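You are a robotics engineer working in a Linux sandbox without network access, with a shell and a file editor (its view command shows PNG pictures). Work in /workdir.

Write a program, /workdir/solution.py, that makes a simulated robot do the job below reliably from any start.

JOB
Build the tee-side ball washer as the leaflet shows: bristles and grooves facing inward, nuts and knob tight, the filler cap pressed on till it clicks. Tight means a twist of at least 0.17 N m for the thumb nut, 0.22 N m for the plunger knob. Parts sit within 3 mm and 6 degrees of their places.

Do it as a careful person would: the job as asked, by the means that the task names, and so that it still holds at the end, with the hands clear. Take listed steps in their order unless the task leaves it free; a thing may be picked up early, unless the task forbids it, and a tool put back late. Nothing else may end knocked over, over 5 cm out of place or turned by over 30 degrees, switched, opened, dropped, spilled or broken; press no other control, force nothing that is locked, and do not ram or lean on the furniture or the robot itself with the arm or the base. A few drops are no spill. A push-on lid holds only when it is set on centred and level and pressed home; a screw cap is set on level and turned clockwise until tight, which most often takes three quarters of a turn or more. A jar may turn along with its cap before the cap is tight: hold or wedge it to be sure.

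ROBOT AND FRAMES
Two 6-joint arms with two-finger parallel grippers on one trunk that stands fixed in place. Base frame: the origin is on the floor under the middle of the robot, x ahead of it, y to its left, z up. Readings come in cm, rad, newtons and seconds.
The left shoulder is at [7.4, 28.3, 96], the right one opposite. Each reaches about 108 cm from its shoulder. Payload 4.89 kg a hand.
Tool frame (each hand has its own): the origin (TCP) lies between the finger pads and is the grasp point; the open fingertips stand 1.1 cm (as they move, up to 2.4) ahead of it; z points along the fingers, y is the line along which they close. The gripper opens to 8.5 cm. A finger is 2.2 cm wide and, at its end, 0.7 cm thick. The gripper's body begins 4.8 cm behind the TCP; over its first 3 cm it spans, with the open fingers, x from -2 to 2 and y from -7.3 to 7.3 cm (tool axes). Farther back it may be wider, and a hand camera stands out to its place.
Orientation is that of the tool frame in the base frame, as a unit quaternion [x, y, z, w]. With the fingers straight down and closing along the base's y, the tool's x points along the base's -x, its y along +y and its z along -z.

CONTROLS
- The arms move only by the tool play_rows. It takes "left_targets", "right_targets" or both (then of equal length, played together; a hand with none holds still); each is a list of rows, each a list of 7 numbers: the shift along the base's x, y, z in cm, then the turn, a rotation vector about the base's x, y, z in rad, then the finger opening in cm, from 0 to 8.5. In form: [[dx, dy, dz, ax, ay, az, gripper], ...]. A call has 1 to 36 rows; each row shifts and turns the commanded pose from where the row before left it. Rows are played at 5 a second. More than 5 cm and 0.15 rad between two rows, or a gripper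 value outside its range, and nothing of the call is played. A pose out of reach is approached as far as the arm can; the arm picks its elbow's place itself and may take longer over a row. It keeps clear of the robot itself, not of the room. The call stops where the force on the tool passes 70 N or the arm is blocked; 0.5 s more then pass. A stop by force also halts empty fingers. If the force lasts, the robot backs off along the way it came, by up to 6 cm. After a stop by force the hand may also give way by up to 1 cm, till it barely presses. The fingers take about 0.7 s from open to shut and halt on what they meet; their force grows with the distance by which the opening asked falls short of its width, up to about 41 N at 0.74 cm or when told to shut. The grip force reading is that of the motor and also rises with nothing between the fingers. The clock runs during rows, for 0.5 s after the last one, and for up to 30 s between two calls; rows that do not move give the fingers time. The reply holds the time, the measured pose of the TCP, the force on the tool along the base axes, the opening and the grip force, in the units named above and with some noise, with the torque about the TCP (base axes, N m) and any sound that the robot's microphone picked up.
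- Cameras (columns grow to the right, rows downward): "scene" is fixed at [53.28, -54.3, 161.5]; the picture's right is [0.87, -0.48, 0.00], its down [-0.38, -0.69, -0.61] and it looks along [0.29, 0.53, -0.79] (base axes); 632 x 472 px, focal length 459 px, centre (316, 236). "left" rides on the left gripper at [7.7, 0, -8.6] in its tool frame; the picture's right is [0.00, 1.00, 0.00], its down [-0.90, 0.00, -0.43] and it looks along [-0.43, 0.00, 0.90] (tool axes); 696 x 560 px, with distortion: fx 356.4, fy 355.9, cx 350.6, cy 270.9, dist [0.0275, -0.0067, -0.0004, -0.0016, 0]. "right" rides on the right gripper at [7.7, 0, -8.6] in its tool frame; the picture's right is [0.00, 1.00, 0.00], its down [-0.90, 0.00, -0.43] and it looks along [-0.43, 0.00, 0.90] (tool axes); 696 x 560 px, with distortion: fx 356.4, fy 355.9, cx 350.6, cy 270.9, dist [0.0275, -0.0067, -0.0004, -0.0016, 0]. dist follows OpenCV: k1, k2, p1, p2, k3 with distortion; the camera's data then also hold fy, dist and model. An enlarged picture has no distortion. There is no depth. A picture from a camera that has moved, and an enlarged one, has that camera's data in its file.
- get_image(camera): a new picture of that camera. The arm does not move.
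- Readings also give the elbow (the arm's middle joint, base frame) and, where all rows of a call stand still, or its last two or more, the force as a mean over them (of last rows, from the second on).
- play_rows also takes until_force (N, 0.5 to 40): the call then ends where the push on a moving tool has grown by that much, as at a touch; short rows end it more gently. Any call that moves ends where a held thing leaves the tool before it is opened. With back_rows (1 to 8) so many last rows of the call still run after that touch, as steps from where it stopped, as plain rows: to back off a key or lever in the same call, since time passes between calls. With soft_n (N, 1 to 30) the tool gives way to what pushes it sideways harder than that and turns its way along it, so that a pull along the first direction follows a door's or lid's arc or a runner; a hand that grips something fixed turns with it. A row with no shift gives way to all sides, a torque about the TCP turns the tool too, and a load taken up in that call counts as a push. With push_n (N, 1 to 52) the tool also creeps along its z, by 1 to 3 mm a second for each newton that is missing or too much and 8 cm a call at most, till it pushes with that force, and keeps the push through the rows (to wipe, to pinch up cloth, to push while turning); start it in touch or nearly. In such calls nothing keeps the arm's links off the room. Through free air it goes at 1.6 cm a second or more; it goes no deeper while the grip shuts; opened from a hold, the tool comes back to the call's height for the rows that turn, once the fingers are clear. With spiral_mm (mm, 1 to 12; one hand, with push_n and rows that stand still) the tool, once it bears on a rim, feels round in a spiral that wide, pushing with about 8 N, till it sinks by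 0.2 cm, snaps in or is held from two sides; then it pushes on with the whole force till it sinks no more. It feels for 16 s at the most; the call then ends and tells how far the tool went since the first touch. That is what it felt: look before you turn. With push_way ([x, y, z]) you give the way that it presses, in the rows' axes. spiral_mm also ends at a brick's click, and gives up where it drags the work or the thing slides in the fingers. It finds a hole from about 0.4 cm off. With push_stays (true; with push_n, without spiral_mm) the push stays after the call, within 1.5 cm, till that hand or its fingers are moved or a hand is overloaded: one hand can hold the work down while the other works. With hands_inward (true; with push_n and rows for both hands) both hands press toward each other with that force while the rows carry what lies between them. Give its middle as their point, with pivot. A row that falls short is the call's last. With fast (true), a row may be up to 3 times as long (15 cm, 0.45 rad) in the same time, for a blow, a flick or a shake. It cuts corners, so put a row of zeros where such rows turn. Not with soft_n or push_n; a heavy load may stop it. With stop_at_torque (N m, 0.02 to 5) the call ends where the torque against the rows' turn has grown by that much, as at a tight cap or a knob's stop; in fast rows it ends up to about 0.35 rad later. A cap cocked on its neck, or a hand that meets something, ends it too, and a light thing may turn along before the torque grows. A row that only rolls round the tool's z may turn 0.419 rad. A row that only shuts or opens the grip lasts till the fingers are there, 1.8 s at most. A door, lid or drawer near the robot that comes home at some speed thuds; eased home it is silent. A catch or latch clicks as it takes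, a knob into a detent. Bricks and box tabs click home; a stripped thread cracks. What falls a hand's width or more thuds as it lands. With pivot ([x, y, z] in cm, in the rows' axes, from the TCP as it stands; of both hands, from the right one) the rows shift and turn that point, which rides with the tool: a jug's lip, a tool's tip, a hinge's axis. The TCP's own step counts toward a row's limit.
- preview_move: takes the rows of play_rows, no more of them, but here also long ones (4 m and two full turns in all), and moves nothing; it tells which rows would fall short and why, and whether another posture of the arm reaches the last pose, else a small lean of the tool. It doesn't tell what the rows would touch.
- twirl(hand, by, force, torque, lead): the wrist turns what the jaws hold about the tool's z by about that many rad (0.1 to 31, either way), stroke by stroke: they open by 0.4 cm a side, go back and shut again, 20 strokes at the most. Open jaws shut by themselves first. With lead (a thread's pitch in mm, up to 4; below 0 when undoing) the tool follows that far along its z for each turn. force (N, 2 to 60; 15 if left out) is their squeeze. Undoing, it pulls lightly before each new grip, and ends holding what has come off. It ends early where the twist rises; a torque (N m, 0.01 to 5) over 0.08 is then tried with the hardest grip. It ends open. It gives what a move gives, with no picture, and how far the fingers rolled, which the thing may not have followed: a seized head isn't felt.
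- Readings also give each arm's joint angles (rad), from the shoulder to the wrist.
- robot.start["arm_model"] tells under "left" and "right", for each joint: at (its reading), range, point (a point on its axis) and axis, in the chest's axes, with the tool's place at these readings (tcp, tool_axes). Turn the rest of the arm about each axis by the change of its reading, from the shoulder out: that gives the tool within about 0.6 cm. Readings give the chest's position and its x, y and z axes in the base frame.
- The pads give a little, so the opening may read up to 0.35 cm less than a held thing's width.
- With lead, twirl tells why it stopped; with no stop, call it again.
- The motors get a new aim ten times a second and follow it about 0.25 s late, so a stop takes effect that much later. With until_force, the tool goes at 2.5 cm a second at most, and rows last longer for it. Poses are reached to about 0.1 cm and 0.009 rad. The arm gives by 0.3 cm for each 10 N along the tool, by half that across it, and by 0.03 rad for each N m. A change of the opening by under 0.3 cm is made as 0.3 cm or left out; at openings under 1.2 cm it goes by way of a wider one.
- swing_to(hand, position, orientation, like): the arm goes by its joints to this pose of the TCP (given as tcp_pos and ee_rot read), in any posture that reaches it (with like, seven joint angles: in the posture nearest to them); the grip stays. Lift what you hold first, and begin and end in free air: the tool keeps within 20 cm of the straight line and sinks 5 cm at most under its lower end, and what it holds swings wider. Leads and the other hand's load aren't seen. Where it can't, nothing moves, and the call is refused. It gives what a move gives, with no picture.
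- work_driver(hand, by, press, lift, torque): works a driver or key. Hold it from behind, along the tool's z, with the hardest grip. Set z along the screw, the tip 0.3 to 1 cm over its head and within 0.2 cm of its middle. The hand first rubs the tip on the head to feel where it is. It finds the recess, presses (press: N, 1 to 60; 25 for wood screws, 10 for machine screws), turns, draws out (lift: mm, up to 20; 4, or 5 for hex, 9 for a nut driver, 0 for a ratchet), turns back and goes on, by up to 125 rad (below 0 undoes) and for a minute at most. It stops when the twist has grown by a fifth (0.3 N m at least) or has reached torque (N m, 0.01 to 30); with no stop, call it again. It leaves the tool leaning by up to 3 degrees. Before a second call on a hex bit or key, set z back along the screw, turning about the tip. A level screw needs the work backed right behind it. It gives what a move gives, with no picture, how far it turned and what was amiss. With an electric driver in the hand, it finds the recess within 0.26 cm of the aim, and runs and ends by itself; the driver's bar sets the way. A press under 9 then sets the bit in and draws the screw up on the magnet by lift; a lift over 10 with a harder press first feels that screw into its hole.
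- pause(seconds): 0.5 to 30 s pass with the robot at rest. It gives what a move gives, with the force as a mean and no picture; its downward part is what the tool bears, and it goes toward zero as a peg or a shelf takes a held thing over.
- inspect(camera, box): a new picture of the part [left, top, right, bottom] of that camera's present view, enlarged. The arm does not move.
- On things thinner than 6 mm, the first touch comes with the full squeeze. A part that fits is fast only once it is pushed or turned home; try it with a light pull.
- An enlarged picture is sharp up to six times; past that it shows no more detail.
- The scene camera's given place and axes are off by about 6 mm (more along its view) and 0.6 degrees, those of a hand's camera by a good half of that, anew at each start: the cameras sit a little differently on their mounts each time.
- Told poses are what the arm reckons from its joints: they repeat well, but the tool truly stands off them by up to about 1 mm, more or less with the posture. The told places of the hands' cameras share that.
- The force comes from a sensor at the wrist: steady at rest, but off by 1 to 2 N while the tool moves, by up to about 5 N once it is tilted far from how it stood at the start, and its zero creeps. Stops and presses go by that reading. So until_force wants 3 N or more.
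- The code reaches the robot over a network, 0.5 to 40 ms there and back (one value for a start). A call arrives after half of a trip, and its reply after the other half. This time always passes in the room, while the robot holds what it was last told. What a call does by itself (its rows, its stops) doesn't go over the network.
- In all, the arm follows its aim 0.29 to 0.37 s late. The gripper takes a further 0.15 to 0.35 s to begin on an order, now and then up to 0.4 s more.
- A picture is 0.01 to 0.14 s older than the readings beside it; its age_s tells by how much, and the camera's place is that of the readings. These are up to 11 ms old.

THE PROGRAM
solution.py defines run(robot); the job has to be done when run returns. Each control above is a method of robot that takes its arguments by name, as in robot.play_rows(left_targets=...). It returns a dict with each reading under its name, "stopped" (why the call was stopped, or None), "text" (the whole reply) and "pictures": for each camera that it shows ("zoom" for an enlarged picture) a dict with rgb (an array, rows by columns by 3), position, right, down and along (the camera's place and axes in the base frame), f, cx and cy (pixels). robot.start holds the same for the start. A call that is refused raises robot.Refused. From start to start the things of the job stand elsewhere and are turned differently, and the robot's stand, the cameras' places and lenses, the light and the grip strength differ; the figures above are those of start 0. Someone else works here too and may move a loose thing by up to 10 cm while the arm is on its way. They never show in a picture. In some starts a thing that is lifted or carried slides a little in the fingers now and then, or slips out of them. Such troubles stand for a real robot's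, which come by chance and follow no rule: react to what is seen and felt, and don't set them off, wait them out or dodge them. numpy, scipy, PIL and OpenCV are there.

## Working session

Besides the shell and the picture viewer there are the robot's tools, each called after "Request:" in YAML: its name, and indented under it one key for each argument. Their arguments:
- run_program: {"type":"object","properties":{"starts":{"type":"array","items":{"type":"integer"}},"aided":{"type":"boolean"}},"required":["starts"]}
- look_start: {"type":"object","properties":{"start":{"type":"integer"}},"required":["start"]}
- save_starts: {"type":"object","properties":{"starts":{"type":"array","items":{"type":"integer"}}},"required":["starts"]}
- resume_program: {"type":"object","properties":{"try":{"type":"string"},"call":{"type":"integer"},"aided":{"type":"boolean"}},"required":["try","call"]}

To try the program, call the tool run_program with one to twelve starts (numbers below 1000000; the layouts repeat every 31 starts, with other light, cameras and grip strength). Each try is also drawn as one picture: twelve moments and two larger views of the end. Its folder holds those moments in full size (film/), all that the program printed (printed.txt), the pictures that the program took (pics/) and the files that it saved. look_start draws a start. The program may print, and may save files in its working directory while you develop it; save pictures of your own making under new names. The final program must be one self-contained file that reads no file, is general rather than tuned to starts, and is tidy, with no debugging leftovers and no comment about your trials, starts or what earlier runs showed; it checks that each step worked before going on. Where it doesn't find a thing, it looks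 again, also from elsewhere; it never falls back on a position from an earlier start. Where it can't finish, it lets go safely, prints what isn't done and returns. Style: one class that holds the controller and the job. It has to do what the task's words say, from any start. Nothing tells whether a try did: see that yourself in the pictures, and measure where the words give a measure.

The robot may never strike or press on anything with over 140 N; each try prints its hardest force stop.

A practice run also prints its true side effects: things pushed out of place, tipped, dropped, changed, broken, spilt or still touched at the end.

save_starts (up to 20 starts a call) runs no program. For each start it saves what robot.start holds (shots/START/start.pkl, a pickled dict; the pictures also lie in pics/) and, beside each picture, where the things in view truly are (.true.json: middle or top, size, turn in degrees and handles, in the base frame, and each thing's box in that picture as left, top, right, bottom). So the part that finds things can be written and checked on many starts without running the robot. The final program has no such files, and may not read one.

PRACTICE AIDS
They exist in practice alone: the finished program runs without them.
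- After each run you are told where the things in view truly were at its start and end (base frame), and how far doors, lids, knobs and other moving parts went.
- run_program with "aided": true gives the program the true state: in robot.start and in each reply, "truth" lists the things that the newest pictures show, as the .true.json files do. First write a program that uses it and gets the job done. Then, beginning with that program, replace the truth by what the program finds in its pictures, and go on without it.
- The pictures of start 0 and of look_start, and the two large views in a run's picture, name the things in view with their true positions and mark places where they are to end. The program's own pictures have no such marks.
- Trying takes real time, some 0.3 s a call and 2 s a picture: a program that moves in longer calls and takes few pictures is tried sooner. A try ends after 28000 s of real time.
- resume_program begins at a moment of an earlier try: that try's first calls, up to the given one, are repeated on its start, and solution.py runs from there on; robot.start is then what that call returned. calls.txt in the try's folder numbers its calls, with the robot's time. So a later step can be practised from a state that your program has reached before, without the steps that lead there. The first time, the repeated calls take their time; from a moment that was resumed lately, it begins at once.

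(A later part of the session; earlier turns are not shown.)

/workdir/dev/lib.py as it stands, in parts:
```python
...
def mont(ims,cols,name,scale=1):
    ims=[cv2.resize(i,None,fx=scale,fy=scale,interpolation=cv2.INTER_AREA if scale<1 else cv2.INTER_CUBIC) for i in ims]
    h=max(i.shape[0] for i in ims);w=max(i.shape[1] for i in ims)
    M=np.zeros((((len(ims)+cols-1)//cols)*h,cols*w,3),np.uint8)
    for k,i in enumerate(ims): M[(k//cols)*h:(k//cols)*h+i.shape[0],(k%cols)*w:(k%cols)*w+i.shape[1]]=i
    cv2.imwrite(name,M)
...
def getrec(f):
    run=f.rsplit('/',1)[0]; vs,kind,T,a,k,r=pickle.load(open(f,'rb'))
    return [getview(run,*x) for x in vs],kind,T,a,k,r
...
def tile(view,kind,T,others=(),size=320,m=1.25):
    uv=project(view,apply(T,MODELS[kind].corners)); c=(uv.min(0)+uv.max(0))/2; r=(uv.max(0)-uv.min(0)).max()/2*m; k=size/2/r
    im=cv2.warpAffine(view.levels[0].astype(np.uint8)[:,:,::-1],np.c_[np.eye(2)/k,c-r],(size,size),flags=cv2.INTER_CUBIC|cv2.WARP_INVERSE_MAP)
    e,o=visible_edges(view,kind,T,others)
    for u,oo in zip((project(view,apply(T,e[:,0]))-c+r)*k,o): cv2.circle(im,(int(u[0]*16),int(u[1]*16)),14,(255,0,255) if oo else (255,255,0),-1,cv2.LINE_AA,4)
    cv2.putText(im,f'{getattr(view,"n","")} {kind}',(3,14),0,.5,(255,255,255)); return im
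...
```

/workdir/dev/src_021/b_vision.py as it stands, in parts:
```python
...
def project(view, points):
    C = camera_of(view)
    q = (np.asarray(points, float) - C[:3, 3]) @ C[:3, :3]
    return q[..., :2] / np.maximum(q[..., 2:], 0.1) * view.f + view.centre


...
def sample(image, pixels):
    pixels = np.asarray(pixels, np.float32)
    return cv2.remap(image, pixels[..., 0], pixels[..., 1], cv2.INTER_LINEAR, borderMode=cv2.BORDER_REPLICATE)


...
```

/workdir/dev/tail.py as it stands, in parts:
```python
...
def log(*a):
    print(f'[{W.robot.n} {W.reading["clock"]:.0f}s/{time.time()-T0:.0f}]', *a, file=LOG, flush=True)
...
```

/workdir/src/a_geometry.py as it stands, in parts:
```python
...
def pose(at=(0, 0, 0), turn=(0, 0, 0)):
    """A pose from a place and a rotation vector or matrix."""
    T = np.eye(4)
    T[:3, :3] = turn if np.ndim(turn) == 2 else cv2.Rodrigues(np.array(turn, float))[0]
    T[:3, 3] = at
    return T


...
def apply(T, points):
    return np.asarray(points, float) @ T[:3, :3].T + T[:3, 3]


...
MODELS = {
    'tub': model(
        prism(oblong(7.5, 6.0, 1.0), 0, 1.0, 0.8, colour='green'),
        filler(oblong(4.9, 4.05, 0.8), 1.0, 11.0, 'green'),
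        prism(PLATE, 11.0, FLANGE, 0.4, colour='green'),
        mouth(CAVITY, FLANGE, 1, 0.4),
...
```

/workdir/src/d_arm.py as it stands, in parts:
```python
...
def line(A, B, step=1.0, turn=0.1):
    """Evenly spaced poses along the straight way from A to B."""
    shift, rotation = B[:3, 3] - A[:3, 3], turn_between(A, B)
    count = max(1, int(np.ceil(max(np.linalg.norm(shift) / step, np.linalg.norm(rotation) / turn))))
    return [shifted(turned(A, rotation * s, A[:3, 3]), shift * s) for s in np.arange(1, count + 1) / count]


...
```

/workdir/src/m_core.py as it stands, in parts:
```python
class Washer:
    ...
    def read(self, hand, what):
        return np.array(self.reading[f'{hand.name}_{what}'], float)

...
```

Request:
run_program:
  starts: [10,11,13,14,15,16,18,19,20,21,24,30]
  aided: true

```text
start 10: the program ran to its end; ended at 1234 s after 502 calls; force stops 0; side effects: none; picture: runs/022_start10/film.png
truly, at the start (base frame, cm): washer tub middle [76.1, 16.5, 81.5], turned -80.0 degrees; brush strip middle [77.6, 48.8, 80.4], turned -92.0 degrees; brush strip middle [77.4, 43.8, 80.4], turned -92.0 degrees; brush strip middle [77.1, 38.8, 80.4], turned -92.0 degrees; brush strip middle [76.9, 33.8, 80.4], turned -92.0 degrees; guide rail middle [70.0, 50.1, 80.4], turned -92.0 degrees; guide rail middle [69.8, 45.6, 80.4], turned -92.0 degrees; ball paddle middle [69.4, 36.6, 82.8], turned -92.0 degrees; lid gasket middle [95.0, -6.4, 74.9], turned 25.0 degrees; washer cover middle [67.8, -5.8, 75.6], turned -98.0 degrees; splash bumper middle [77.1, -28.7, 75.3], turned -42.0 degrees; thumb nut middle [86.1, -18.2, 75.5], turned 8.0 degrees; thumb nut middle [61.9, -26.3, 74.5], turned -179.0 degrees; thumb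 nut middle [93.1, 12.1, 74.5], turned 174.0 degrees; thumb nut middle [104.2, -17.9, 74.5], turned 3.0 degrees; plunger knob middle [73.5, -37.0, 76.0], turned -112.0 degrees
truly, at the end (base frame, cm): washer tub middle [68.8, 7.5, 81.5], turned -63.0 degrees; brush strip middle [77.6, 48.8, 80.4], turned -92.0 degrees; brush strip middle [77.4, 43.8, 80.4], turned -92.0 degrees; brush strip middle [77.1, 38.8, 80.4], turned -92.0 degrees; brush strip middle [76.9, 33.8, 80.4], turned -92.0 degrees; guide rail middle [70.0, 50.1, 80.4], turned -92.0 degrees; guide rail middle [69.8, 45.6, 80.4], turned -92.0 degrees; ball paddle middle [69.4, 36.6, 82.8], turned -92.0 degrees; lid gasket middle [68.9, 7.4, 86.0], turned -63.0 degrees; washer cover middle [68.8, 7.5, 87.8], turned -63.0 degrees; splash bumper middle [77.1, -28.7, 75.3], turned -42.0 degrees; thumb nut middle [74.7, 5.5, 88.3], turned 32.0 degrees; thumb nut middle [62.5, 10.7, 88.3], turned -165.0 degrees; thumb nut middle [93.1, 12.1, 74.5], turned 174.0 degrees; thumb nut middle [104.2, -17.9, 74.5], turned 3.0 degrees; filler cap middle [65.6, 5.9, 88.5], turned 123.0 degrees

start 11: the program ran to its end; ended at 1759 s after 700 calls; force stops 0; side effects: none; picture: runs/022_start11/film.png
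truly, at the start (base frame, cm): washer tub middle [83.0, 11.0, 81.5], turned -117.0 degrees; brush strip middle [83.4, 42.2, 80.4], turned -97.0 degrees; brush strip middle [82.8, 37.3, 80.4], turned -97.0 degrees; brush strip middle [82.2, 32.3, 80.4], turned -97.0 degrees; brush strip middle [81.6, 27.3, 80.4], turned -97.0 degrees; guide rail middle [75.9, 44.2, 80.4], turned -97.0 degrees; guide rail middle [75.4, 39.7, 80.4], turned -97.0 degrees; ball paddle middle [74.3, 30.8, 82.8], turned -97.0 degrees; lid gasket middle [66.9, -26.5, 75.2], turned -178.0 degrees; washer cover middle [74.1, -9.5, 75.6], turned -102.0 degrees; splash bumper middle [101.0, -40.0, 74.4], turned -139.0 degrees; thumb nut middle [100.7, -32.7, 74.5], turned -169.0 degrees; thumb nut middle [76.0, -41.3, 74.5], turned -137.0 degrees; thumb nut middle [78.7, -35.9, 74.5], turned -61.0 degrees; thumb nut middle [89.5, -28.9, 75.5], turned -83.0 degrees; plunger knob middle [89.9, -21.2, 77.0], turned 96.0 degrees
truly, at the end (base frame, cm): washer tub middle [72.5, 4.8, 81.5], turned -93.0 degrees; brush strip middle [83.4, 42.2, 80.4], turned -97.0 degrees; brush strip middle [82.8, 37.3, 80.4], turned -97.0 degrees; brush strip middle [82.2, 32.3, 80.4], turned -97.0 degrees; brush strip middle [81.6, 27.3, 80.4], turned -97.0 degrees; guide rail middle [75.9, 44.2, 80.4], turned -97.0 degrees; guide rail middle [75.4, 39.7, 80.4], turned -97.0 degrees; ball paddle middle [74.3, 30.8, 82.8], turned -97.0 degrees; washer cover middle [72.6, 4.7, 87.8], turned -93.0 degrees; splash bumper middle [101.0, -40.0, 74.4], turned -139.0 degrees; thumb nut middle [100.7, -32.7, 74.5], turned -169.0 degrees; thumb nut middle [76.3, -35.0, 74.5], turned -135.0 degrees; thumb nut middle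 [78.7, -35.9, 74.5], turned -61.0 degrees; thumb nut middle [89.5, -28.9, 75.5], turned -83.0 degrees; plunger knob middle [89.9, -21.2, 77.0], turned 96.0 degrees

start 13: the program ran to its end; ended at 1148 s after 443 calls; force stops 0; side effects: none; picture: runs/022_start13/film.png
truly, at the start (base frame, cm): washer tub middle [90.6, 5.6, 81.5], turned 142.0 degrees; brush strip middle [86.6, 40.8, 80.4], turned -105.0 degrees; brush strip middle [85.4, 35.9, 80.4], turned -105.0 degrees; brush strip middle [84.1, 31.1, 80.4], turned -105.0 degrees; brush strip middle [82.9, 26.3, 80.4], turned -105.0 degrees; guide rail middle [79.5, 43.7, 80.4], turned -105.0 degrees; guide rail middle [78.3, 39.3, 80.4], turned -105.0 degrees; ball paddle middle [76.1, 30.6, 82.8], turned -105.0 degrees; lid gasket middle [88.4, -14.0, 75.4], turned -79.0 degrees; washer cover middle [71.9, -3.0, 75.6], turned 69.0 degrees; splash bumper middle [85.6, -43.8, 74.4], turned 64.0 degrees; thumb nut middle [91.4, -27.7, 75.5], turned 38.0 degrees; thumb nut middle [61.0, -35.1, 74.5], turned -101.0 degrees; thumb nut middle [63.2, -40.4, 74.5], turned 110.0 degrees; thumb nut middle [100.7, -35.0, 74.5], turned -41.0 degrees; plunger knob middle [63.4, -17.5, 76.0], turned 38.0 degrees
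truly, at the end (base frame, cm): washer tub middle [73.4, 2.0, 81.5], turned 119.0 degrees; brush strip middle [86.6, 40.8, 80.4], turned -105.0 degrees; brush strip middle [85.4, 35.9, 80.4], turned -105.0 degrees; brush strip middle [72.0, -0.4, 81.2], turned 117.0 degrees; brush strip middle [96.4, 10.9, 75.1], turned 100.0 degrees; guide rail middle [71.7, 5.0, 81.2], turned 118.0 degrees; ball paddle middle [73.2, 2.0, 83.6], turned -61.0 degrees; lid gasket middle [88.4, -14.0, 75.4], turned -79.0 degrees; washer cover middle [89.6, 57.7, 75.6], turned 99.0 degrees; splash bumper middle [73.3, 2.1, 89.9], turned -61.0 degrees; thumb nut middle [91.4, -27.7, 75.5], turned 38.0 degrees; thumb nut middle [61.0, -35.1, 74.5], turned -101.0 degrees; thumb nut middle [63.2, -40.4, 74.5], turned 110.0 degrees; thumb nut middle [100.7, -35.0, 74.5], turned -41.0 degrees; plunger knob middle [73.2, 2.0, 92.4], turned 22.0 degrees; filler cap middle [70.3, -19.6, 74.6], turned -56.0 degrees

start 14: the program ran to its end; ended at 2509 s after 1112 calls; force stops 0; side effects: none; picture: runs/022_start14/film.png
truly, at the start (base frame, cm): washer tub middle [81.3, -1.5, 81.5], turned -92.0 degrees; brush strip middle [76.7, 28.7, 80.4], turned -74.0 degrees; brush strip middle [78.1, 23.9, 80.4], turned -74.0 degrees; brush strip middle [79.5, 19.1, 80.4], turned -74.0 degrees; brush strip middle [80.8, 14.3, 80.4], turned -74.0 degrees; guide rail middle [69.1, 27.6, 80.4], turned -74.0 degrees; guide rail middle [70.3, 23.2, 80.4], turned -74.0 degrees; ball paddle middle [72.8, 14.6, 82.8], turned -74.0 degrees; lid gasket middle [96.3, 2.3, 74.2], turned 98.0 degrees; washer cover middle [65.7, -11.8, 75.6], turned 6.0 degrees; splash bumper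 middle [83.9, -49.9, 74.9], turned 165.0 degrees; thumb nut middle [77.6, -28.4, 74.5], turned 41.0 degrees; thumb nut middle [83.7, -36.0, 75.5], turned -54.0 degrees; thumb nut middle [105.0, -28.1, 74.5], turned 115.0 degrees; thumb nut middle [66.6, -23.5, 74.5], turned 118.0 degrees; plunger knob middle [63.2, -45.7, 76.0], turned -105.0 degrees
truly, at the end (base frame, cm): washer tub middle [70.5, -4.2, 81.5], turned -92.0 degrees; brush strip middle [78.2, 5.9, 75.0], turned 103.0 degrees; brush strip middle [72.8, -5.6, 81.2], turned -92.0 degrees; brush strip middle [87.6, 28.2, 75.1], turned -15.0 degrees; brush strip middle [62.7, 5.2, 75.0], turned -14.0 degrees; guide rail middle [69.1, 27.6, 80.4], turned -74.0 degrees; guide rail middle [70.4, -7.6, 81.2], turned -92.0 degrees; ball paddle middle [61.0, -10.5, 75.0], turned 70.0 degrees; lid gasket middle [96.3, 2.3, 74.2], turned 98.0 degrees; washer cover middle [75.2, 46.5, 75.6], turned 96.0 degrees; splash bumper middle [83.9, -49.9, 74.9], turned 165.0 degrees; thumb nut middle [77.6, -28.4, 74.5], turned 41.0 degrees; thumb nut middle [83.7, -36.0, 75.5], turned -54.0 degrees; thumb nut middle [105.0, -28.1, 74.5], turned 115.0 degrees; thumb nut middle [66.6, -23.5, 74.5], turned 118.0 degrees; plunger knob middle [63.2, -45.7, 76.0], turned -105.0 degrees

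start 15: the program ran to its end; ended at 1667 s after 780 calls; force stops 0; side effects: none; picture: runs/022_start15/film.png
truly, at the start (base frame, cm): washer tub middle [79.3, 18.4, 81.5], turned -100.0 degrees; brush strip middle [83.8, 53.6, 80.4], turned -69.0 degrees; brush strip middle [85.6, 48.9, 80.4], turned -69.0 degrees; brush strip middle [87.4, 44.2, 80.4], turned -69.0 degrees; brush strip middle [89.1, 39.6, 80.4], turned -69.0 degrees; guide rail middle [76.3, 51.8, 80.4], turned -69.0 degrees; guide rail middle [77.9, 47.6, 80.4], turned -69.0 degrees; ball paddle middle [81.1, 39.2, 82.8], turned -69.0 degrees; lid gasket middle [95.7, 17.2, 74.2], turned -98.0 degrees; washer cover middle [68.4, 0.3, 75.6], turned 152.0 degrees; splash bumper middle [97.8, -31.6, 74.4], turned -171.0 degrees; thumb nut middle [101.8, -12.2, 74.5], turned 147.0 degrees; thumb nut middle [72.4, -29.3, 74.8], turned 150.0 degrees; thumb nut middle [62.9, -12.6, 74.5], turned 125.0 degrees; thumb nut middle [80.6, -33.4, 74.5], turned -5.0 degrees; filler cap middle [67.1, -19.1, 75.6], turned -173.0 degrees
truly, at the end (base frame, cm): washer tub middle [69.2, 7.3, 81.5], turned -80.0 degrees; brush strip middle [83.8, 53.6, 80.4], turned -69.0 degrees; brush strip middle [85.6, 48.9, 80.4], turned -69.0 degrees; brush strip middle [87.4, 44.3, 80.4], turned -69.0 degrees; brush strip middle [78.1, 16.8, 75.0], turned 19.0 degrees; guide rail middle [69.8, 4.0, 81.2], turned -81.0 degrees; guide rail middle [75.4, -43.4, 74.8], turned -17.0 degrees; ball paddle middle [69.3, 7.4, 83.6], turned -81.0 degrees; lid gasket middle [95.7, 17.2, 74.2], turned -98.0 degrees; washer cover middle [70.5, 67.1, 75.6], turned -148.0 degrees; splash bumper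 middle [69.3, 7.4, 89.9], turned 99.0 degrees; thumb nut middle [101.8, -12.2, 74.5], turned 147.0 degrees; thumb nut middle [72.4, -29.3, 74.8], turned 150.0 degrees; thumb nut middle [62.9, -12.6, 74.5], turned 125.0 degrees; thumb nut middle [80.6, -33.4, 74.5], turned -5.0 degrees; plunger knob middle [69.3, 7.4, 92.4], turned 175.0 degrees

start 16: the program ran to its end; ended at 1032 s after 391 calls; force stops 0; side effects: none; picture: runs/022_start16/film.png
truly, at the start (base frame, cm): washer tub middle [79.0, 5.3, 81.5], turned 80.0 degrees; brush strip middle [84.2, 37.2, 80.4], turned -112.0 degrees; brush strip middle [82.3, 32.6, 80.4], turned -112.0 degrees; brush strip middle [80.4, 27.9, 80.4], turned -112.0 degrees; brush strip middle [78.6, 23.3, 80.4], turned -112.0 degrees; guide rail middle [77.4, 41.0, 80.4], turned -112.0 degrees; guide rail middle [75.8, 36.8, 80.4], turned -112.0 degrees; ball paddle middle [72.4, 28.5, 82.8], turned -112.0 degrees; lid gasket middle [96.3, -12.8, 74.9], turned -62.0 degrees; washer cover middle [73.7, -13.1, 75.6], turned 76.0 degrees; splash bumper middle [101.9, -41.5, 74.4], turned -71.0 degrees; thumb nut middle [75.0, -43.3, 74.5], turned 50.0 degrees; thumb nut middle [82.2, -27.0, 75.5], turned -127.0 degrees; thumb nut middle [84.9, -44.5, 74.5], turned 118.0 degrees; thumb nut middle [62.1, 4.2, 74.5], turned 135.0 degrees; plunger knob middle [103.8, -26.6, 76.0], turned -180.0 degrees
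truly, at the end (base frame, cm): washer tub middle [73.7, 1.7, 81.5], turned 99.0 degrees; brush strip middle [84.2, 37.2, 80.4], turned -112.0 degrees; brush strip middle [82.3, 32.6, 80.4], turned -112.0 degrees; brush strip middle [80.4, 27.9, 80.4], turned -112.0 degrees; brush strip middle [71.6, 0.0, 81.2], turned 99.0 degrees; guide rail middle [73.2, 5.1, 81.2], turned 99.0 degrees; guide rail middle [75.8, 36.8, 80.4], turned -112.0 degrees; ball paddle middle [79.0, 12.7, 74.5], turned -125.0 degrees; lid gasket middle [96.3, -12.8, 74.9], turned -62.0 degrees; washer cover middle [88.0, 54.5, 75.6], turned 106.0 degrees; splash bumper middle [101.9, -41.5, 74.4], turned -71.0 degrees; thumb nut middle [75.0, -43.3, 74.5], turned 50.0 degrees; thumb nut middle [82.2, -27.0, 75.5], turned -127.0 degrees; thumb nut middle [84.9, -44.5, 74.5], turned 118.0 degrees; thumb nut middle [62.1, 4.2, 74.5], turned 135.0 degrees; plunger knob middle [103.8, -26.6, 76.0], turned -180.0 degrees

start 18: the program ran to its end; ended at 1775 s after 823 calls; force stops 0; side effects: none; picture: runs/022_start18/film.png
truly, at the start (base frame, cm): washer tub middle [81.1, 4.7, 81.5], turned 86.0 degrees; brush strip middle [84.9, 42.2, 80.4], turned -92.0 degrees; brush strip middle [84.7, 37.2, 80.4], turned -91.0 degrees; brush strip middle [84.6, 32.2, 80.4], turned -91.0 degrees; brush strip middle [84.5, 27.2, 80.4], turned -91.0 degrees; guide rail middle [77.2, 43.4, 80.4], turned -91.0 degrees; guide rail middle [77.1, 38.9, 80.4], turned -91.0 degrees; ball paddle middle [76.9, 29.9, 82.8], turned -91.0 degrees; lid gasket middle [95.6, -11.9, 75.0], turned 175.0 degrees; washer cover middle [69.5, -12.0, 75.6], turned 168.0 degrees; splash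 bumper middle [79.3, -46.0, 74.4], turned 156.0 degrees; thumb nut middle [80.4, -8.0, 74.5], turned -43.0 degrees; thumb nut middle [70.8, -22.7, 74.5], turned 26.0 degrees; thumb nut middle [86.4, -24.2, 74.8], turned 150.0 degrees; thumb nut middle [63.3, -38.7, 74.5], turned -143.0 degrees; plunger knob middle [98.8, -35.7, 76.0], turned -60.0 degrees
truly, at the end (base frame, cm): washer tub middle [69.2, 6.0, 81.5], turned 86.0 degrees; brush strip middle [84.7, 37.2, 80.4], turned -91.0 degrees; brush strip middle [84.6, 32.2, 80.4], turned -91.0 degrees; brush strip middle [80.1, 17.6, 75.1], turned -32.0 degrees; guide rail middle [72.0, 55.2, 79.8], turned 95.0 degrees; guide rail middle [69.4, 9.5, 81.2], turned 86.0 degrees; ball paddle middle [69.2, 6.0, 83.6], turned -94.0 degrees; lid gasket middle [95.6, -11.9, 75.0], turned 175.0 degrees; washer cover middle [69.5, -12.0, 75.6], turned 168.0 degrees; splash bumper middle [79.3, -46.0, 74.4], turned 156.0 degrees; thumb nut middle [80.4, -8.0, 74.5], turned -43.0 degrees; thumb nut middle [70.8, -22.7, 74.5], turned 26.0 degrees; thumb nut middle [86.4, -24.2, 74.8], turned 150.0 degrees; thumb nut middle [63.3, -38.7, 74.5], turned -143.0 degrees; plunger knob middle [98.8, -35.7, 76.0], turned -60.0 degrees; filler cap middle [63.8, -44.4, 74.6], turned -128.0 degrees

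start 19: the program ran to its end; ended at 1026 s after 454 calls; force stops 1, the hardest at 70 N; side effects: none; picture: runs/022_start19/film.png
truly, at the start (base frame, cm): washer tub middle [83.2, 8.4, 81.5], turned -50.0 degrees; brush strip middle [78.7, 40.4, 80.4], turned -99.0 degrees; brush strip middle [77.9, 35.5, 80.4], turned -99.0 degrees; brush strip middle [77.1, 30.5, 80.4], turned -99.0 degrees; brush strip middle [76.3, 25.6, 80.4], turned -99.0 degrees; guide rail middle [71.2, 42.6, 80.4], turned -99.0 degrees; guide rail middle [70.5, 38.1, 80.4], turned -99.0 degrees; ball paddle middle [69.1, 29.2, 82.8], turned -99.0 degrees; lid gasket middle [91.4, -12.8, 75.4], turned 154.0 degrees; washer cover middle [65.2, 1.5, 75.6], turned 98.0 degrees; splash bumper middle [74.6, -15.6, 74.4], turned 22.0 degrees; thumb nut middle [66.9, -15.2, 74.5], turned -95.0 degrees; thumb nut middle [83.7, -23.7, 74.5], turned -72.0 degrees; thumb nut middle [76.4, -8.0, 74.5], turned -93.0 degrees; thumb nut middle [108.8, -17.2, 74.5], turned 94.0 degrees; plunger knob middle [72.8, -30.7, 77.0], turned -173.0 degrees
truly, at the end (base frame, cm): washer tub middle [71.0, 4.2, 81.5], turned -51.0 degrees; brush strip middle [78.6, 40.4, 80.4], turned -99.0 degrees; brush strip middle [70.0, 1.7, 81.2], turned 129.0 degrees; brush strip middle [71.2, 4.7, 81.0], turned 130.0 degrees; brush strip middle [73.7, 4.6, 81.2], turned -49.0 degrees; guide rail middle [73.2, 1.5, 81.2], turned -50.0 degrees; guide rail middle [77.2, 58.8, 74.8], turned -77.0 degrees; ball paddle middle [70.7, 52.3, 75.3], turned 103.0 degrees; lid gasket middle [91.4, -12.8, 75.4], turned 154.0 degrees; washer cover middle [89.6, 56.0, 75.6], turned 97.0 degrees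; splash bumper middle [74.6, -15.6, 74.4], turned 22.0 degrees; thumb nut middle [66.9, -15.2, 74.5], turned -95.0 degrees; thumb nut middle [83.7, -23.7, 74.5], turned -72.0 degrees; thumb nut middle [76.4, -8.0, 74.5], turned -93.0 degrees; thumb nut middle [108.8, -17.2, 74.5], turned 94.0 degrees; plunger knob middle [72.8, -30.7, 77.0], turned -173.0 degrees

start 20: the program ran to its end; ended at 510 s after 275 calls; force stops 0; side effects: none; picture: runs/022_start20/film.png
truly, at the start (base frame, cm): washer tub middle [67.9, 5.4, 81.5], turned -111.0 degrees; brush strip middle [81.1, 37.1, 80.4], turned -120.0 degrees; brush strip middle [78.6, 32.7, 80.4], turned -120.0 degrees; brush strip middle [76.2, 28.4, 80.4], turned -120.0 degrees; brush strip middle [73.7, 24.1, 80.4], turned -120.0 degrees; guide rail middle [74.9, 41.7, 80.4], turned -120.0 degrees; guide rail middle [72.7, 37.8, 80.4], turned -120.0 degrees; ball paddle middle [68.3, 30.0, 82.8], turned -120.0 degrees; lid gasket middle [90.8, 5.1, 74.2], turned 123.0 degrees; washer cover middle [70.0, -14.4, 75.6], turned -72.0 degrees; splash bumper middle [83.7, -28.0, 75.4], turned 137.0 degrees; thumb nut middle [79.3, -42.8, 74.5], turned -41.0 degrees; thumb nut middle [65.5, -35.9, 75.1], turned -85.0 degrees; thumb nut middle [70.6, -45.1, 74.5], turned -40.0 degrees; thumb nut middle [85.6, -42.2, 74.5], turned -160.0 degrees; plunger knob middle [100.5, -25.7, 76.0], turned -20.0 degrees
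truly, at the end (base frame, cm): washer tub middle [67.9, 5.4, 81.5], turned -111.0 degrees; brush strip middle [81.1, 37.1, 80.4], turned -120.0 degrees; brush strip middle [78.6, 32.8, 80.4], turned -120.0 degrees; brush strip middle [65.3, 4.9, 81.2], turned 69.0 degrees; brush strip middle [69.6, 3.4, 81.2], turned -111.0 degrees; guide rail middle [75.0, 41.8, 80.4], turned -120.0 degrees; guide rail middle [66.7, 2.2, 81.2], turned -111.0 degrees; ball paddle middle [67.9, 5.3, 83.6], turned -111.0 degrees; lid gasket middle [90.8, 5.1, 74.2], turned 123.0 degrees; washer cover middle [70.0, -14.4, 75.6], turned -72.0 degrees; splash bumper middle [83.7, -28.0, 75.4], turned 137.0 degrees; thumb nut middle [79.3, -42.8, 74.5], turned -41.0 degrees; thumb nut middle [65.5, -35.9, 75.1], turned -85.0 degrees; thumb nut middle [70.6, -45.1, 74.5], turned -40.0 degrees; thumb nut middle [85.6, -42.2, 74.5], turned -160.0 degrees; plunger knob middle [100.5, -25.7, 76.0], turned -20.0 degrees

start 21: the program ran to its end; ended at 382 s after 199 calls; force stops 0; side effects: none; picture: runs/022_start21/film.png
truly, at the start (base frame, cm): washer tub middle [87.7, 19.4, 81.5], turned 175.0 degrees; brush strip middle [79.7, 49.2, 80.4], turned -67.0 degrees; brush strip middle [81.6, 44.6, 80.4], turned -67.0 degrees; brush strip middle [83.6, 39.9, 80.4], turned -67.0 degrees; brush strip middle [85.6, 35.3, 80.4], turned -67.0 degrees; guide rail middle [72.2, 47.1, 80.4], turned -67.0 degrees; guide rail middle [74.0, 42.9, 80.4], turned -67.0 degrees; ball paddle middle [77.5, 34.6, 82.8], turned -67.0 degrees; lid gasket middle [93.3, -5.3, 75.3], turned 162.0 degrees; washer cover middle [65.4, -4.5, 75.6], turned -86.0 degrees; splash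 bumper middle [84.1, 8.1, 74.4], turned 176.0 degrees; thumb nut middle [98.0, -19.3, 74.5], turned -104.0 degrees; thumb nut middle [78.7, -23.9, 75.5], turned 14.0 degrees; thumb nut middle [85.0, -25.7, 75.5], turned 174.0 degrees; thumb nut middle [61.6, -31.6, 74.5], turned 13.0 degrees; plunger knob middle [82.9, -17.3, 77.0], turned -117.0 degrees
truly, at the end (base frame, cm): washer tub middle [87.7, 19.4, 81.5], turned 175.0 degrees; brush strip middle [79.7, 49.2, 80.4], turned -67.0 degrees; brush strip middle [81.6, 44.6, 80.4], turned -67.0 degrees; brush strip middle [83.6, 39.9, 80.4], turned -67.0 degrees; brush strip middle [85.6, 35.3, 80.4], turned -67.0 degrees; guide rail middle [72.2, 47.1, 80.4], turned -67.0 degrees; guide rail middle [74.0, 42.9, 80.4], turned -67.0 degrees; ball paddle middle [77.5, 34.6, 82.8], turned -67.0 degrees; lid gasket middle [93.3, -5.3, 75.3], turned 162.0 degrees; washer cover middle [72.0, -40.0, 75.6], turned -86.0 degrees; splash bumper middle [84.1, 8.1, 74.4], turned 176.0 degrees; thumb nut middle [98.0, -19.3, 74.5], turned -104.0 degrees; thumb nut middle [78.7, -23.9, 75.5], turned 14.0 degrees; thumb nut middle [85.0, -25.7, 75.5], turned 174.0 degrees; thumb nut middle [61.6, -31.6, 74.5], turned 13.0 degrees; plunger knob middle [82.9, -17.3, 77.0], turned -117.0 degrees

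start 24: the program ran to its end; ended at 1368 s after 623 calls; force stops 0; side effects: tw nut3 on the floor; picture: runs/022_start24/film.png
truly, at the start (base frame, cm): washer tub middle [80.7, 5.2, 81.5], turned -85.0 degrees; brush strip middle [74.4, 42.3, 80.4], turned -60.0 degrees; brush strip middle [76.9, 37.9, 80.4], turned -60.0 degrees; brush strip middle [79.5, 33.6, 80.4], turned -60.0 degrees; brush strip middle [82.0, 29.3, 80.4], turned -60.0 degrees; guide rail middle [67.3, 39.3, 80.4], turned -60.0 degrees; guide rail middle [69.6, 35.4, 80.4], turned -60.0 degrees; ball paddle middle [74.1, 27.6, 82.8], turned -60.0 degrees; lid gasket middle [99.0, -17.2, 74.8], turned -82.0 degrees; washer cover middle [69.5, -11.9, 75.6], turned -95.0 degrees; splash bumper middle [82.9, -11.0, 75.2], turned 36.0 degrees; thumb nut middle [100.3, -33.7, 74.5], turned 62.0 degrees; thumb nut middle [85.1, -37.2, 75.5], turned -14.0 degrees; thumb nut middle [90.9, -45.9, 74.5], turned 78.0 degrees; thumb nut middle [79.3, -21.4, 74.5], turned 164.0 degrees; plunger knob middle [74.9, -43.1, 76.0], turned -110.0 degrees
truly, at the end (base frame, cm): washer tub middle [67.6, 7.0, 81.5], turned -85.0 degrees; brush strip middle [74.4, 42.3, 80.4], turned -60.0 degrees; brush strip middle [76.9, 37.9, 80.4], turned -60.0 degrees; brush strip middle [79.5, 33.6, 80.4], turned -60.0 degrees; brush strip middle [82.0, 29.3, 80.4], turned -60.0 degrees; guide rail middle [67.3, 39.3, 80.4], turned -60.0 degrees; guide rail middle [69.6, 35.4, 80.4], turned -60.0 degrees; ball paddle middle [74.1, 27.6, 82.8], turned -60.0 degrees; lid gasket middle [67.6, 7.1, 86.0], turned -86.0 degrees; washer cover middle [67.6, 7.1, 87.8], turned -85.0 degrees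; splash bumper middle [82.9, -11.0, 75.2], turned 36.0 degrees; thumb nut middle [100.3, -33.7, 74.5], turned 62.0 degrees; thumb nut middle [101.1, 19.8, 74.8], turned -85.0 degrees; thumb nut middle [62.9, 12.4, 88.3], turned 90.0 degrees; thumb nut middle [17.4, 4.2, 0.5], turned 43.0 degrees; plunger knob middle [74.9, -43.1, 76.0], turned -110.0 degrees

start 30: the program ran to its end; ended at 1095 s after 443 calls; force stops 0; side effects: none; picture: runs/022_start30/film.png
truly, at the start (base frame, cm): washer tub middle [88.9, 6.8, 81.5], turned -145.0 degrees; brush strip middle [89.2, 42.4, 80.4], turned -81.0 degrees; brush strip middle [90.0, 37.5, 80.4], turned -81.0 degrees; brush strip middle [90.8, 32.6, 80.4], turned -81.0 degrees; brush strip middle [91.6, 27.6, 80.4], turned -81.0 degrees; guide rail middle [81.5, 42.2, 80.4], turned -81.0 degrees; guide rail middle [82.2, 37.8, 80.4], turned -81.0 degrees; ball paddle middle [83.7, 28.9, 82.8], turned -81.0 degrees; lid gasket middle [85.8, -12.9, 75.4], turned -79.0 degrees; washer cover middle [68.0, -5.9, 75.6], turned 26.0 degrees; splash bumper middle [61.4, -34.6, 74.4], turned 130.0 degrees; thumb nut middle [105.2, -36.6, 74.5], turned -128.0 degrees; thumb nut middle [80.5, -42.1, 74.5], turned 145.0 degrees; thumb nut middle [83.5, -31.3, 75.5], turned 125.0 degrees; thumb nut middle [88.9, -40.4, 74.5], turned -161.0 degrees; plunger knob middle [97.2, -13.3, 76.0], turned -17.0 degrees
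truly, at the end (base frame, cm): washer tub middle [72.3, 3.7, 81.5], turned -117.0 degrees; brush strip middle [89.2, 42.4, 80.4], turned -81.0 degrees; brush strip middle [69.6, 3.5, 81.2], turned 62.0 degrees; brush strip middle [73.8, 1.4, 81.2], turned -118.0 degrees; brush strip middle [72.0, 33.1, 75.1], turned 143.0 degrees; guide rail middle [81.5, 42.2, 80.4], turned -81.0 degrees; guide rail middle [70.8, 0.7, 81.2], turned -117.0 degrees; ball paddle middle [70.3, 17.6, 74.5], turned -48.0 degrees; lid gasket middle [85.8, -12.9, 75.4], turned -79.0 degrees; washer cover middle [70.5, -51.2, 75.6], turned -34.0 degrees; splash bumper middle [61.4, -34.6, 74.4], turned 130.0 degrees; thumb nut middle [105.2, -36.6, 74.5], turned -128.0 degrees; thumb nut middle [80.5, -42.1, 74.5], turned 145.0 degrees; thumb nut middle [83.5, -31.3, 75.5], turned 125.0 degrees; thumb nut middle [88.9, -40.4, 74.5], turned -161.0 degrees; plunger knob middle [97.2, -13.3, 76.0], turned -17.0 degrees
```

```bash
cd /workdir && cat > dev/drops.py <<'E'
import sys,re,glob
for d in sorted(glob.glob(sys.argv[1])):
    out=[]
    for l in open(d+'/log.txt'):
        m=re.match(r'\[(\d+) \d+s/\d+\]\s+(.*)',l)
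        if not m: continue
        n,s=m.groups()
        if s.startswith('DROPPED'): out.append(f'\n   {n} '+s.split()[1]+s.split()[3])
        elif s.startswith('TROUBLE') and 'let fall' not in s:
            t=re.sub(r'the |RuntimeError|[(\'")]|brush |guide |thumb |filler ','',s[8:].split(' @')[0])[:34]
            t=f'!{n}:'+t if not (len(out)>0 and t in ''.join(out[-3:])) else '!'
            out.append(t)
        elif s.startswith('hunt'): out.append('h-' if 'None' in s else 'h+')
        elif s.startswith('took'): out.append('T')
        elif s.startswith('RESULT'): out.append('OK' if ' ok ' in s else 'FAIL')
        elif 'Traceback' in s: out.append('CRASH')
    print(d[5:],re.sub(r'(h- )+','h- ',' '.join(out)))
E
python dev/drops.py 'runs/022*'
```

```text
022_start10 T T 
   81 gasket1 h+ T OK T 
   151 cover1 h+ T OK T 
   224 nut2 OK !265:cap is not where it was T 
   297 cap1 h- T !346:cap does not sit well in hand ! T OK 
   431 nut0 h+ T OK
022_start11 T T 
   84 gasket1 h+ T OK 
   156 cover0 !176:cover does not sit well in hand h- T OK T 
   246 nut1 h+ !283:neither hand can take nut ! ! ! !383:neither hand can take nut ! FAIL T 
   451 cap1 h+ T OK !521:neither hand can take nut ! ! ! !621:neither hand can take nut ! ! FAIL
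022_start13 T T 
   78 rail1 h+ T OK T 
   150 strip1 h- T OK T 
   212 paddle1 h+ T OK T 
   285 bumper1 h+ T OK T 
   357 knob1 h+ T T OK
022_start14 T T 
   78 strip1 h- T !234:strip does not go on T OK T 
   297 strip1 h+ !335:neither hand can take strip ! ! ! !431:neither hand can take strip ! FAIL T 
   495 rail1 h+ OK T 
   545 paddle1 h- !686:paddle is not to be seen h- !798:paddle is not to be seen h- ! h- !922:paddle is not to be seen h- ! h- !1046:paddle is not to be seen h- FAIL
022_start15 T T 
   80 rail1 h+ T !276:rail does not go on T OK 
   327 strip0 !347:stopped in row 14 left hand: held  h+ !382:neither hand can take strip ! ! ! !474:neither hand can take strip FAIL 
   509 paddle0 !528:paddle does not sit well in hand !546:there is no place to set paddle do h+ T OK T 
   619 bumper1 h+ T OK T 
   694 knob1 h+ T T OK
022_start16 T 
   75 rail0 h- T OK 
   141 strip0 h+ T OK T 
   207 paddle1 h+ !243:neither hand can take paddle ! ! ! !339:neither hand can take paddle ! FAIL
022_start18 T 
   59 strip1 h+ !94:neither hand can take strip ! ! ! !186:neither hand can take strip ! FAIL ! !265:neither hand can take strip ! ! ! !357:neither hand can take strip ! FAIL T 
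   417 rail1 h- T !578:rail does not go on !597:stopped in row 13 left hand: held  !625:stopped in row 10 left hand: arm w !647:stopped in row 9 left hand: arm wa ! ! FAIL T 
   727 paddle2 !746:paddle is not on its seat ! h+ T OK
022_start19 T !68:strip is not where it was T 
   100 strip2 OK T 
   131 strip1 h- T OK T 
   194 rail1 h+ T T OK 
   272 paddle0 !290:left hand fell short h+ !330:neither hand can take paddle ! ! ! !426:neither hand can take paddle FAIL
022_start20 T 
   46 strip2 !65:strip is not on its seat ! h+ T OK 
   147 strip0 h+ T OK T 
   215 rail2 OK 
   243 paddle0 OK
022_start21 T !52:left hand has no free way ! ! ! !136:left hand has no free way ! ! CRASH
022_start24 
   62 gasket0 h+ T OK T 
   135 cover1 h+ T OK T 
   205 nut1 h+ !242:neither hand can take nut ! ! T !317:left hand has no free way ! ! FAIL !333:nut cannot be put in as it is held 
   349 nut1 h- T T OK T 
   435 nut2 !454:nut is not on its seat ! h- !512:stopped in row 3 right hand: held  h- T OK
022_start30 T T 
   94 strip1 h+ T T OK T 
   170 strip1 h+ OK 
   212 rail0 OK T 
   259 paddle1 h+ !295:neither hand can take paddle ! ! ! !391:neither hand can take paddle ! FAIL
```

```bash
cd /workdir && dev/L 022_start21 28 53 250 | grep -v "fit " | cut -c1-330; for s in 11:283 14:335 15:382 16:243 18:94 19:330 24:242 30:295; do dev/L 022_start${s%:*} $((${s#*:}-1)) ${s#*:} 250 | grep "recognise\|located" | tail -2 | cut -c1-130| tr '\n' ' '; echo; done
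```

```text
28 calibrate left [87.68 19.46 74. ] yaw 175.0 tilt 0.0 found 0.82 n 1316 cr 0.78 ev 1.61 ov 0.00 [0.002 0.014 0.821] [-0.446 1.207 -4.334]
32 stock 4.3s [2, 3, 5, 6] tub [87.7 19.5 81.6] 175/0; block [79.2 40.9 76. ] -67/0; cover [65.4 -4.4 75.5] -86/1; gasket [93.4 -5.1 75.3] 162/7; knob [ 83. -17.2 77. ] 1/2; bumper [84.2 8.2 74.4] 176/1; cap [77.5 -0.7 74.6] 1/2; nut [ 85. -25.6 75.5
32 stand [87.675 19.463] -> [69. 6.] ['cover', 'bumper', 'cap'] cost 8.8 0.0s
37 recognise cover [35, 37] [65.43 -4.5 74.04] yaw -86.4 tilt 0.6 found 0.95 n 434 cr 0.91 ev 2.02 ov 0.69 1.1s
37 located cover TRUE-EST [-0.01 -0. -0. ] yaw -86.0 tilt 0 (est -86.4 0.0)
37 picks cover right tool [65.41 -4.5 77.3 ] yaw -176.4 tilt 180.0 w 7.58 op 8.5 cost 5.5 then {'rest': '[ 72. -40. 74.] yaw -86.4 tilt 0.0', 'lift': 0.0, 'cost': 3.71} 2.4s
42 took cover [65.39, -4.51, 79.83] F [0.6, -0.9, -2.8] T [0.12, 0.08, -0.01] op 7.6 gf 27.7 
43 in_hand [0.008 0.032 3.354] [ -0.1 -0.1 -57.3] op 7.6
43 load TRUE-EST [-0. -0.02 0.02] yaw -86.0 tilt 0 (est -86.4 0.5)
47 stand [87.675 19.463] -> [69. 6.] ['bumper', 'cap'] cost 7.3 0.0s
52 recognise bumper [50, 52] [84.13 8.21 73.96] yaw 176.1 tilt 0.0 found 1.00 n 132 cr 0.00 ev 0.55 ov 0.79 0.4s
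52 located bumper TRUE-EST [-0.03 -0.11 -0.05] yaw 176.0 tilt 0 (est 176.1 0.0)
52 picks bumper left tool [83.4 8.26 76.61] yaw 176.1 tilt 140.0 w 2.8 op 4.8 cost 5.9 then {'rest': '[68.8 28.8 74. ] yaw 176.1 tilt 0.0', 'lift': 0.01, 'cost': 2.57} 1.9s
52 TROUBLE RuntimeError('the left hand has no free way') @ route < go < travel < take < bring_near < bring_tub_near
283 recognise nut [279, 281, 283] [ 76.25 -35. 74.07] yaw 2.5 tilt 0.0 found 0.89 n 190 cr 0.92 ev 0.53 ov 0.80 3.5s 283 located nut TRUE-EST [ 0.05 -0. -0.04] yaw -135.0 tilt 0 (est 2.5 0.0) 
335 recognise strip [331, 333, 335] [60.57 -0.24 75.11] yaw 166.1 tilt 90.0 found 0.84 n 172 cr 0.93 ev 0.39 ov 0.73 17.6s 335 located strip TRUE-EST [ 0.03 -0.01 0.07] yaw -14.0 tilt 90 (est 166.1 90.0) 
382 recognise strip [378, 380, 382] [79.27 11.02 75.15] yaw -161.0 tilt 90.0 found 0.87 n 173 cr 0.74 ev 0.40 ov 0.71 18.0s 382 located strip TRUE-EST [0.02 0.05 0.03] yaw 19.0 tilt 90 (est -161.0 90.0) 
243 recognise paddle [239, 241, 243] [72.35 17.43 74.53] yaw 54.9 tilt 90.0 found 0.72 n 319 cr 0.67 ev 0.44 ov 0.75 15.3s 243 located paddle TRUE-EST [-0.02 -0.04 -0. ] yaw -125.0 tilt 90 (est 54.9 90.0) 
94 recognise strip [90, 92, 94] [83.09 22.52 74.33] yaw 147.9 tilt 90.0 found 0.77 n 175 cr 0.62 ev 0.29 ov 0.57 18.2s 94 located strip TRUE-EST [ 0.09 -0.01 -0. ] yaw -32.0 tilt 90 (est 147.9 90.0) 
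330 recognise paddle [326, 328, 330] [62.71 50.38 75.08] yaw 103.7 tilt 88.8 found 0.80 n 325 cr 0.88 ev 0.67 ov 0.69 16.6s 330 located paddle TRUE-EST [0.06 0.04 0.04] yaw 103.0 tilt 90 (est 103.7 88.8) 
242 recognise nut [238, 240, 242] [75.18 9.16 75.1 ] yaw -1.1 tilt 180.0 found 0.78 n 248 cr 0.94 ev 0.55 ov 0.78 3.9s 242 located nut TRUE-EST [ 0.02 0.04 -0.04] yaw -64.0 tilt 180 (est -1.1 180.0) 
295 recognise paddle [291, 293, 295] [76.31 23.16 74.55] yaw -47.8 tilt 90.5 found 0.81 n 310 cr 0.80 ev 0.61 ov 0.68 16.2s 295 located paddle TRUE-EST [ 0.02 -0.08 -0. ] yaw -48.0 tilt 90 (est -47.8 90.0) 
```

```bash
cd /workdir && cat > dev/v18.py <<'E'
exec(open('/workdir/dev/lib.py').read())
ims=[]
for a in sys.argv[2:]:
    s,n=a.split(':'); d=glob.glob(f'runs/{sys.argv[1]}_start{s}')[0]
    f=max((f for f in glob.glob(d+'/rec_*.pkl') if int(f.split('rec_')[1].split('_')[0])<=int(n)),key=lambda f:int(f.split('rec_')[1].split('_')[0]))
    V,kind,T,aa,k,r=getrec(f)
    ims.append(tile(V[0],kind,r.pose if r else aa[0],aa[2],size=300,m=2.2 if MODELS[kind].radius>3 else 6))
mont(ims,min(4,len(ims)),'pics/m.png')
E
python dev/v18.py 022 11:283 14:335 15:382 16:243 18:94 19:330 24:242 30:295
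```

```text
(no output)
```

View /workdir/pics/m.png

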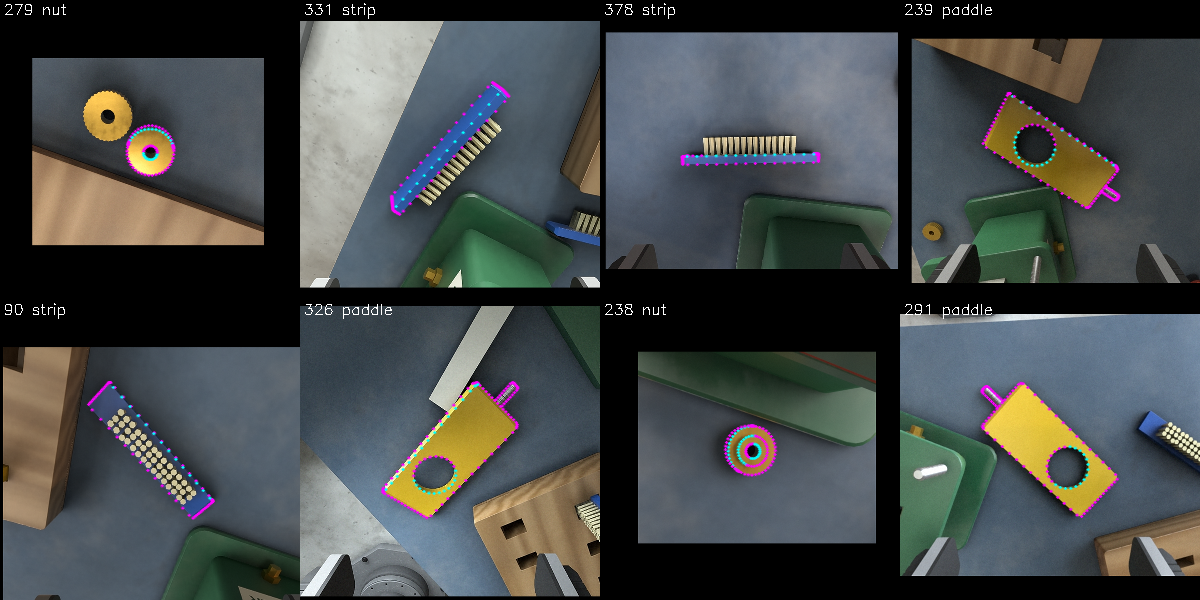

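```bash
cd /workdir && cat > dev/v19.py <<'E'
exec(open('/workdir/dev/lib.py').read())
def rect(view,T,plane):
    z,u=np.meshgrid(np.arange(-0.5,12.1,0.01),np.arange(-2.4,1.4,0.01))
    P=plane(u,z)
    im=sample(view.levels[0],project(view,apply(T,P))).astype(np.uint8)[:,:,::-1].copy()
    for k in range(0,13): cv2.line(im,(50+100*k,0),(50+100*k,25),(0,0,255),2)
    return im
ims=[]
V,kind,T,a,k,r=getrec('runs/022_start15/rec_382_strip.pkl')
up=np.sign(r.pose[2,0]); ims.append(rect(V[0],r.pose,lambda u,z:np.stack([0*u+up*0.6,u,z],-1)))
V,kind,T,a,k,r=getrec('runs/022_start18/rec_94_strip.pkl')
ims.append(rect(V[0],r.pose,lambda u,z:np.stack([u+0.5,0*u-1.85,z],-1)))
mont(ims,1,'pics/m.png',0.8)
E
python dev/v19.py; grep -h "located strip" runs/022*/log.txt | sed 's/.*EST//' | awk '{$1=$1};1' | cut -d']' -f2 | sort | uniq -c | sort -k3 | head -20
```

```text
      1  yaw -111.0 tilt 18 (est -111.3 18.1)
      1  yaw -111.0 tilt 18 (est -111.6 18.2)
      1  yaw -112.0 tilt 2 (est -111.7 2.2)
      1  yaw -112.0 tilt 2 (est -111.8 2.0)
      1  yaw -120.0 tilt 2 (est -118.9 0.3)
      1  yaw -120.0 tilt 2 (est -119.5 1.7)
      1  yaw -14.0 tilt 90 (est -11.5 89.4)
      5  yaw -14.0 tilt 90 (est -13.7 90.0)
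      2  yaw -14.0 tilt 90 (est 166.1 90.0)
      1  yaw -32.0 tilt 90 (est -31.6 89.7)
      1  yaw -32.0 tilt 90 (est -31.8 89.7)
      4  yaw -32.0 tilt 90 (est -31.8 90.0)
      1  yaw -32.0 tilt 90 (est 147.9 90.0)
      1  yaw -32.0 tilt 90 (est 148.3 90.0)
      7  yaw -32.0 tilt 90 (est 148.4 90.0)
      1  yaw -32.0 tilt 90 (est 148.5 90.0)
      1  yaw -79.0 tilt 90 (est 101.2 90.0)
      1  yaw -79.0 tilt 90 (est 101.4 89.3)
      1  yaw 19.0 tilt 90 (est -158.5 90.6)
      1  yaw 19.0 tilt 90 (est -161.0 90.0)
```

View /workdir/pics/m.png

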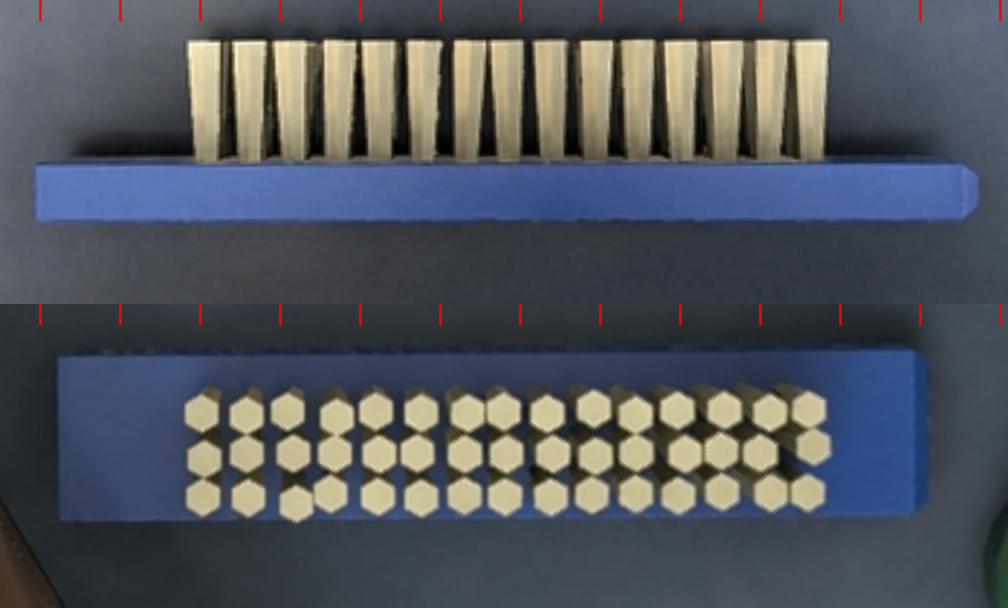

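```bash
cd /workdir && grep -H "located rail" runs/022*/log.txt | sed 's/runs.022_//;s/.log.txt:./ /;s/[0-9]*s\/[0-9]*\] *located rail TRUE-EST//' | cut -c1-100 | head -12; cat > dev/v19.py <<'E'
exec(open('/workdir/dev/lib.py').read())
def rect(view,T,kind,L):
    a=np.argmax(abs(T[2,:2])); h=MODELS[kind].half[a]*np.sign(T[2,a]); w=MODELS[kind].half[1-a]+0.4
    out=[]
    for z0 in (-0.6,L-1.4):
        z,u=np.meshgrid(np.arange(z0,z0+2,0.0125),np.linspace(-w,w,260))
        P=np.stack([0*u+h,u,z] if a==0 else [u,0*u+h,z],-1)
        out.append(sample(view.levels[0],project(view,apply(T,P))).astype(np.uint8)[:,:,::-1].copy())
    return np.hstack(out+[np.zeros((260,12,3),np.uint8)])
ims=[]
for f in sorted(glob.glob('runs/022*/rec_*_rail.pkl'))+['runs/022_start30/rec_295_paddle.pkl']:
    V,kind,T,a,k,r=getrec(f)
    if r and abs(r.pose[2,2])<0.2 and len(ims)<30:
        ims.append(rect(V[0],r.pose,kind,11.6 if kind=='rail' else 14.1)); print(f[9:-4],r.pose[2,:2].round(1),end='; ')
mont(ims[:7]+ims[-1:],4,'pics/m.png')
E
python dev/v19.py
```

```text
start13 114  [ 0.02 -0.   -0.  ] yaw 176.0 tilt 0 (est 176.0 0.0)
start13 120  [ 0.03  0.01 -0.  ] yaw 176.0 tilt 0 (est 175.6 0.0)
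start14 532  [-0.02  0.   -0.09] yaw -92.0 tilt 0 (est -91.1 0.1)
start15 109  [-0.01 -0.05 -0.  ] yaw 41.0 tilt 90 (est 28.2 90.0)
start15 115  [ 0.   -0.04 -0.  ] yaw 41.0 tilt 90 (est 43.2 90.0)
start19 224  [ 0.06 -0.02 -0.  ] yaw -124.0 tilt 90 (est -10.9 90.0)
start19 230  [ 0.08  0.01 -0.  ] yaw -124.0 tilt 90 (est 70.5 90.0)
start15/rec_109_rail [ 1. -0.]; start15/rec_115_rail [ 1. -0.]; start19/rec_224_rail [1. 0.]; start19/rec_230_rail [ 1. -0.]; start30/rec_295_paddle [-0.  1.]; 
```

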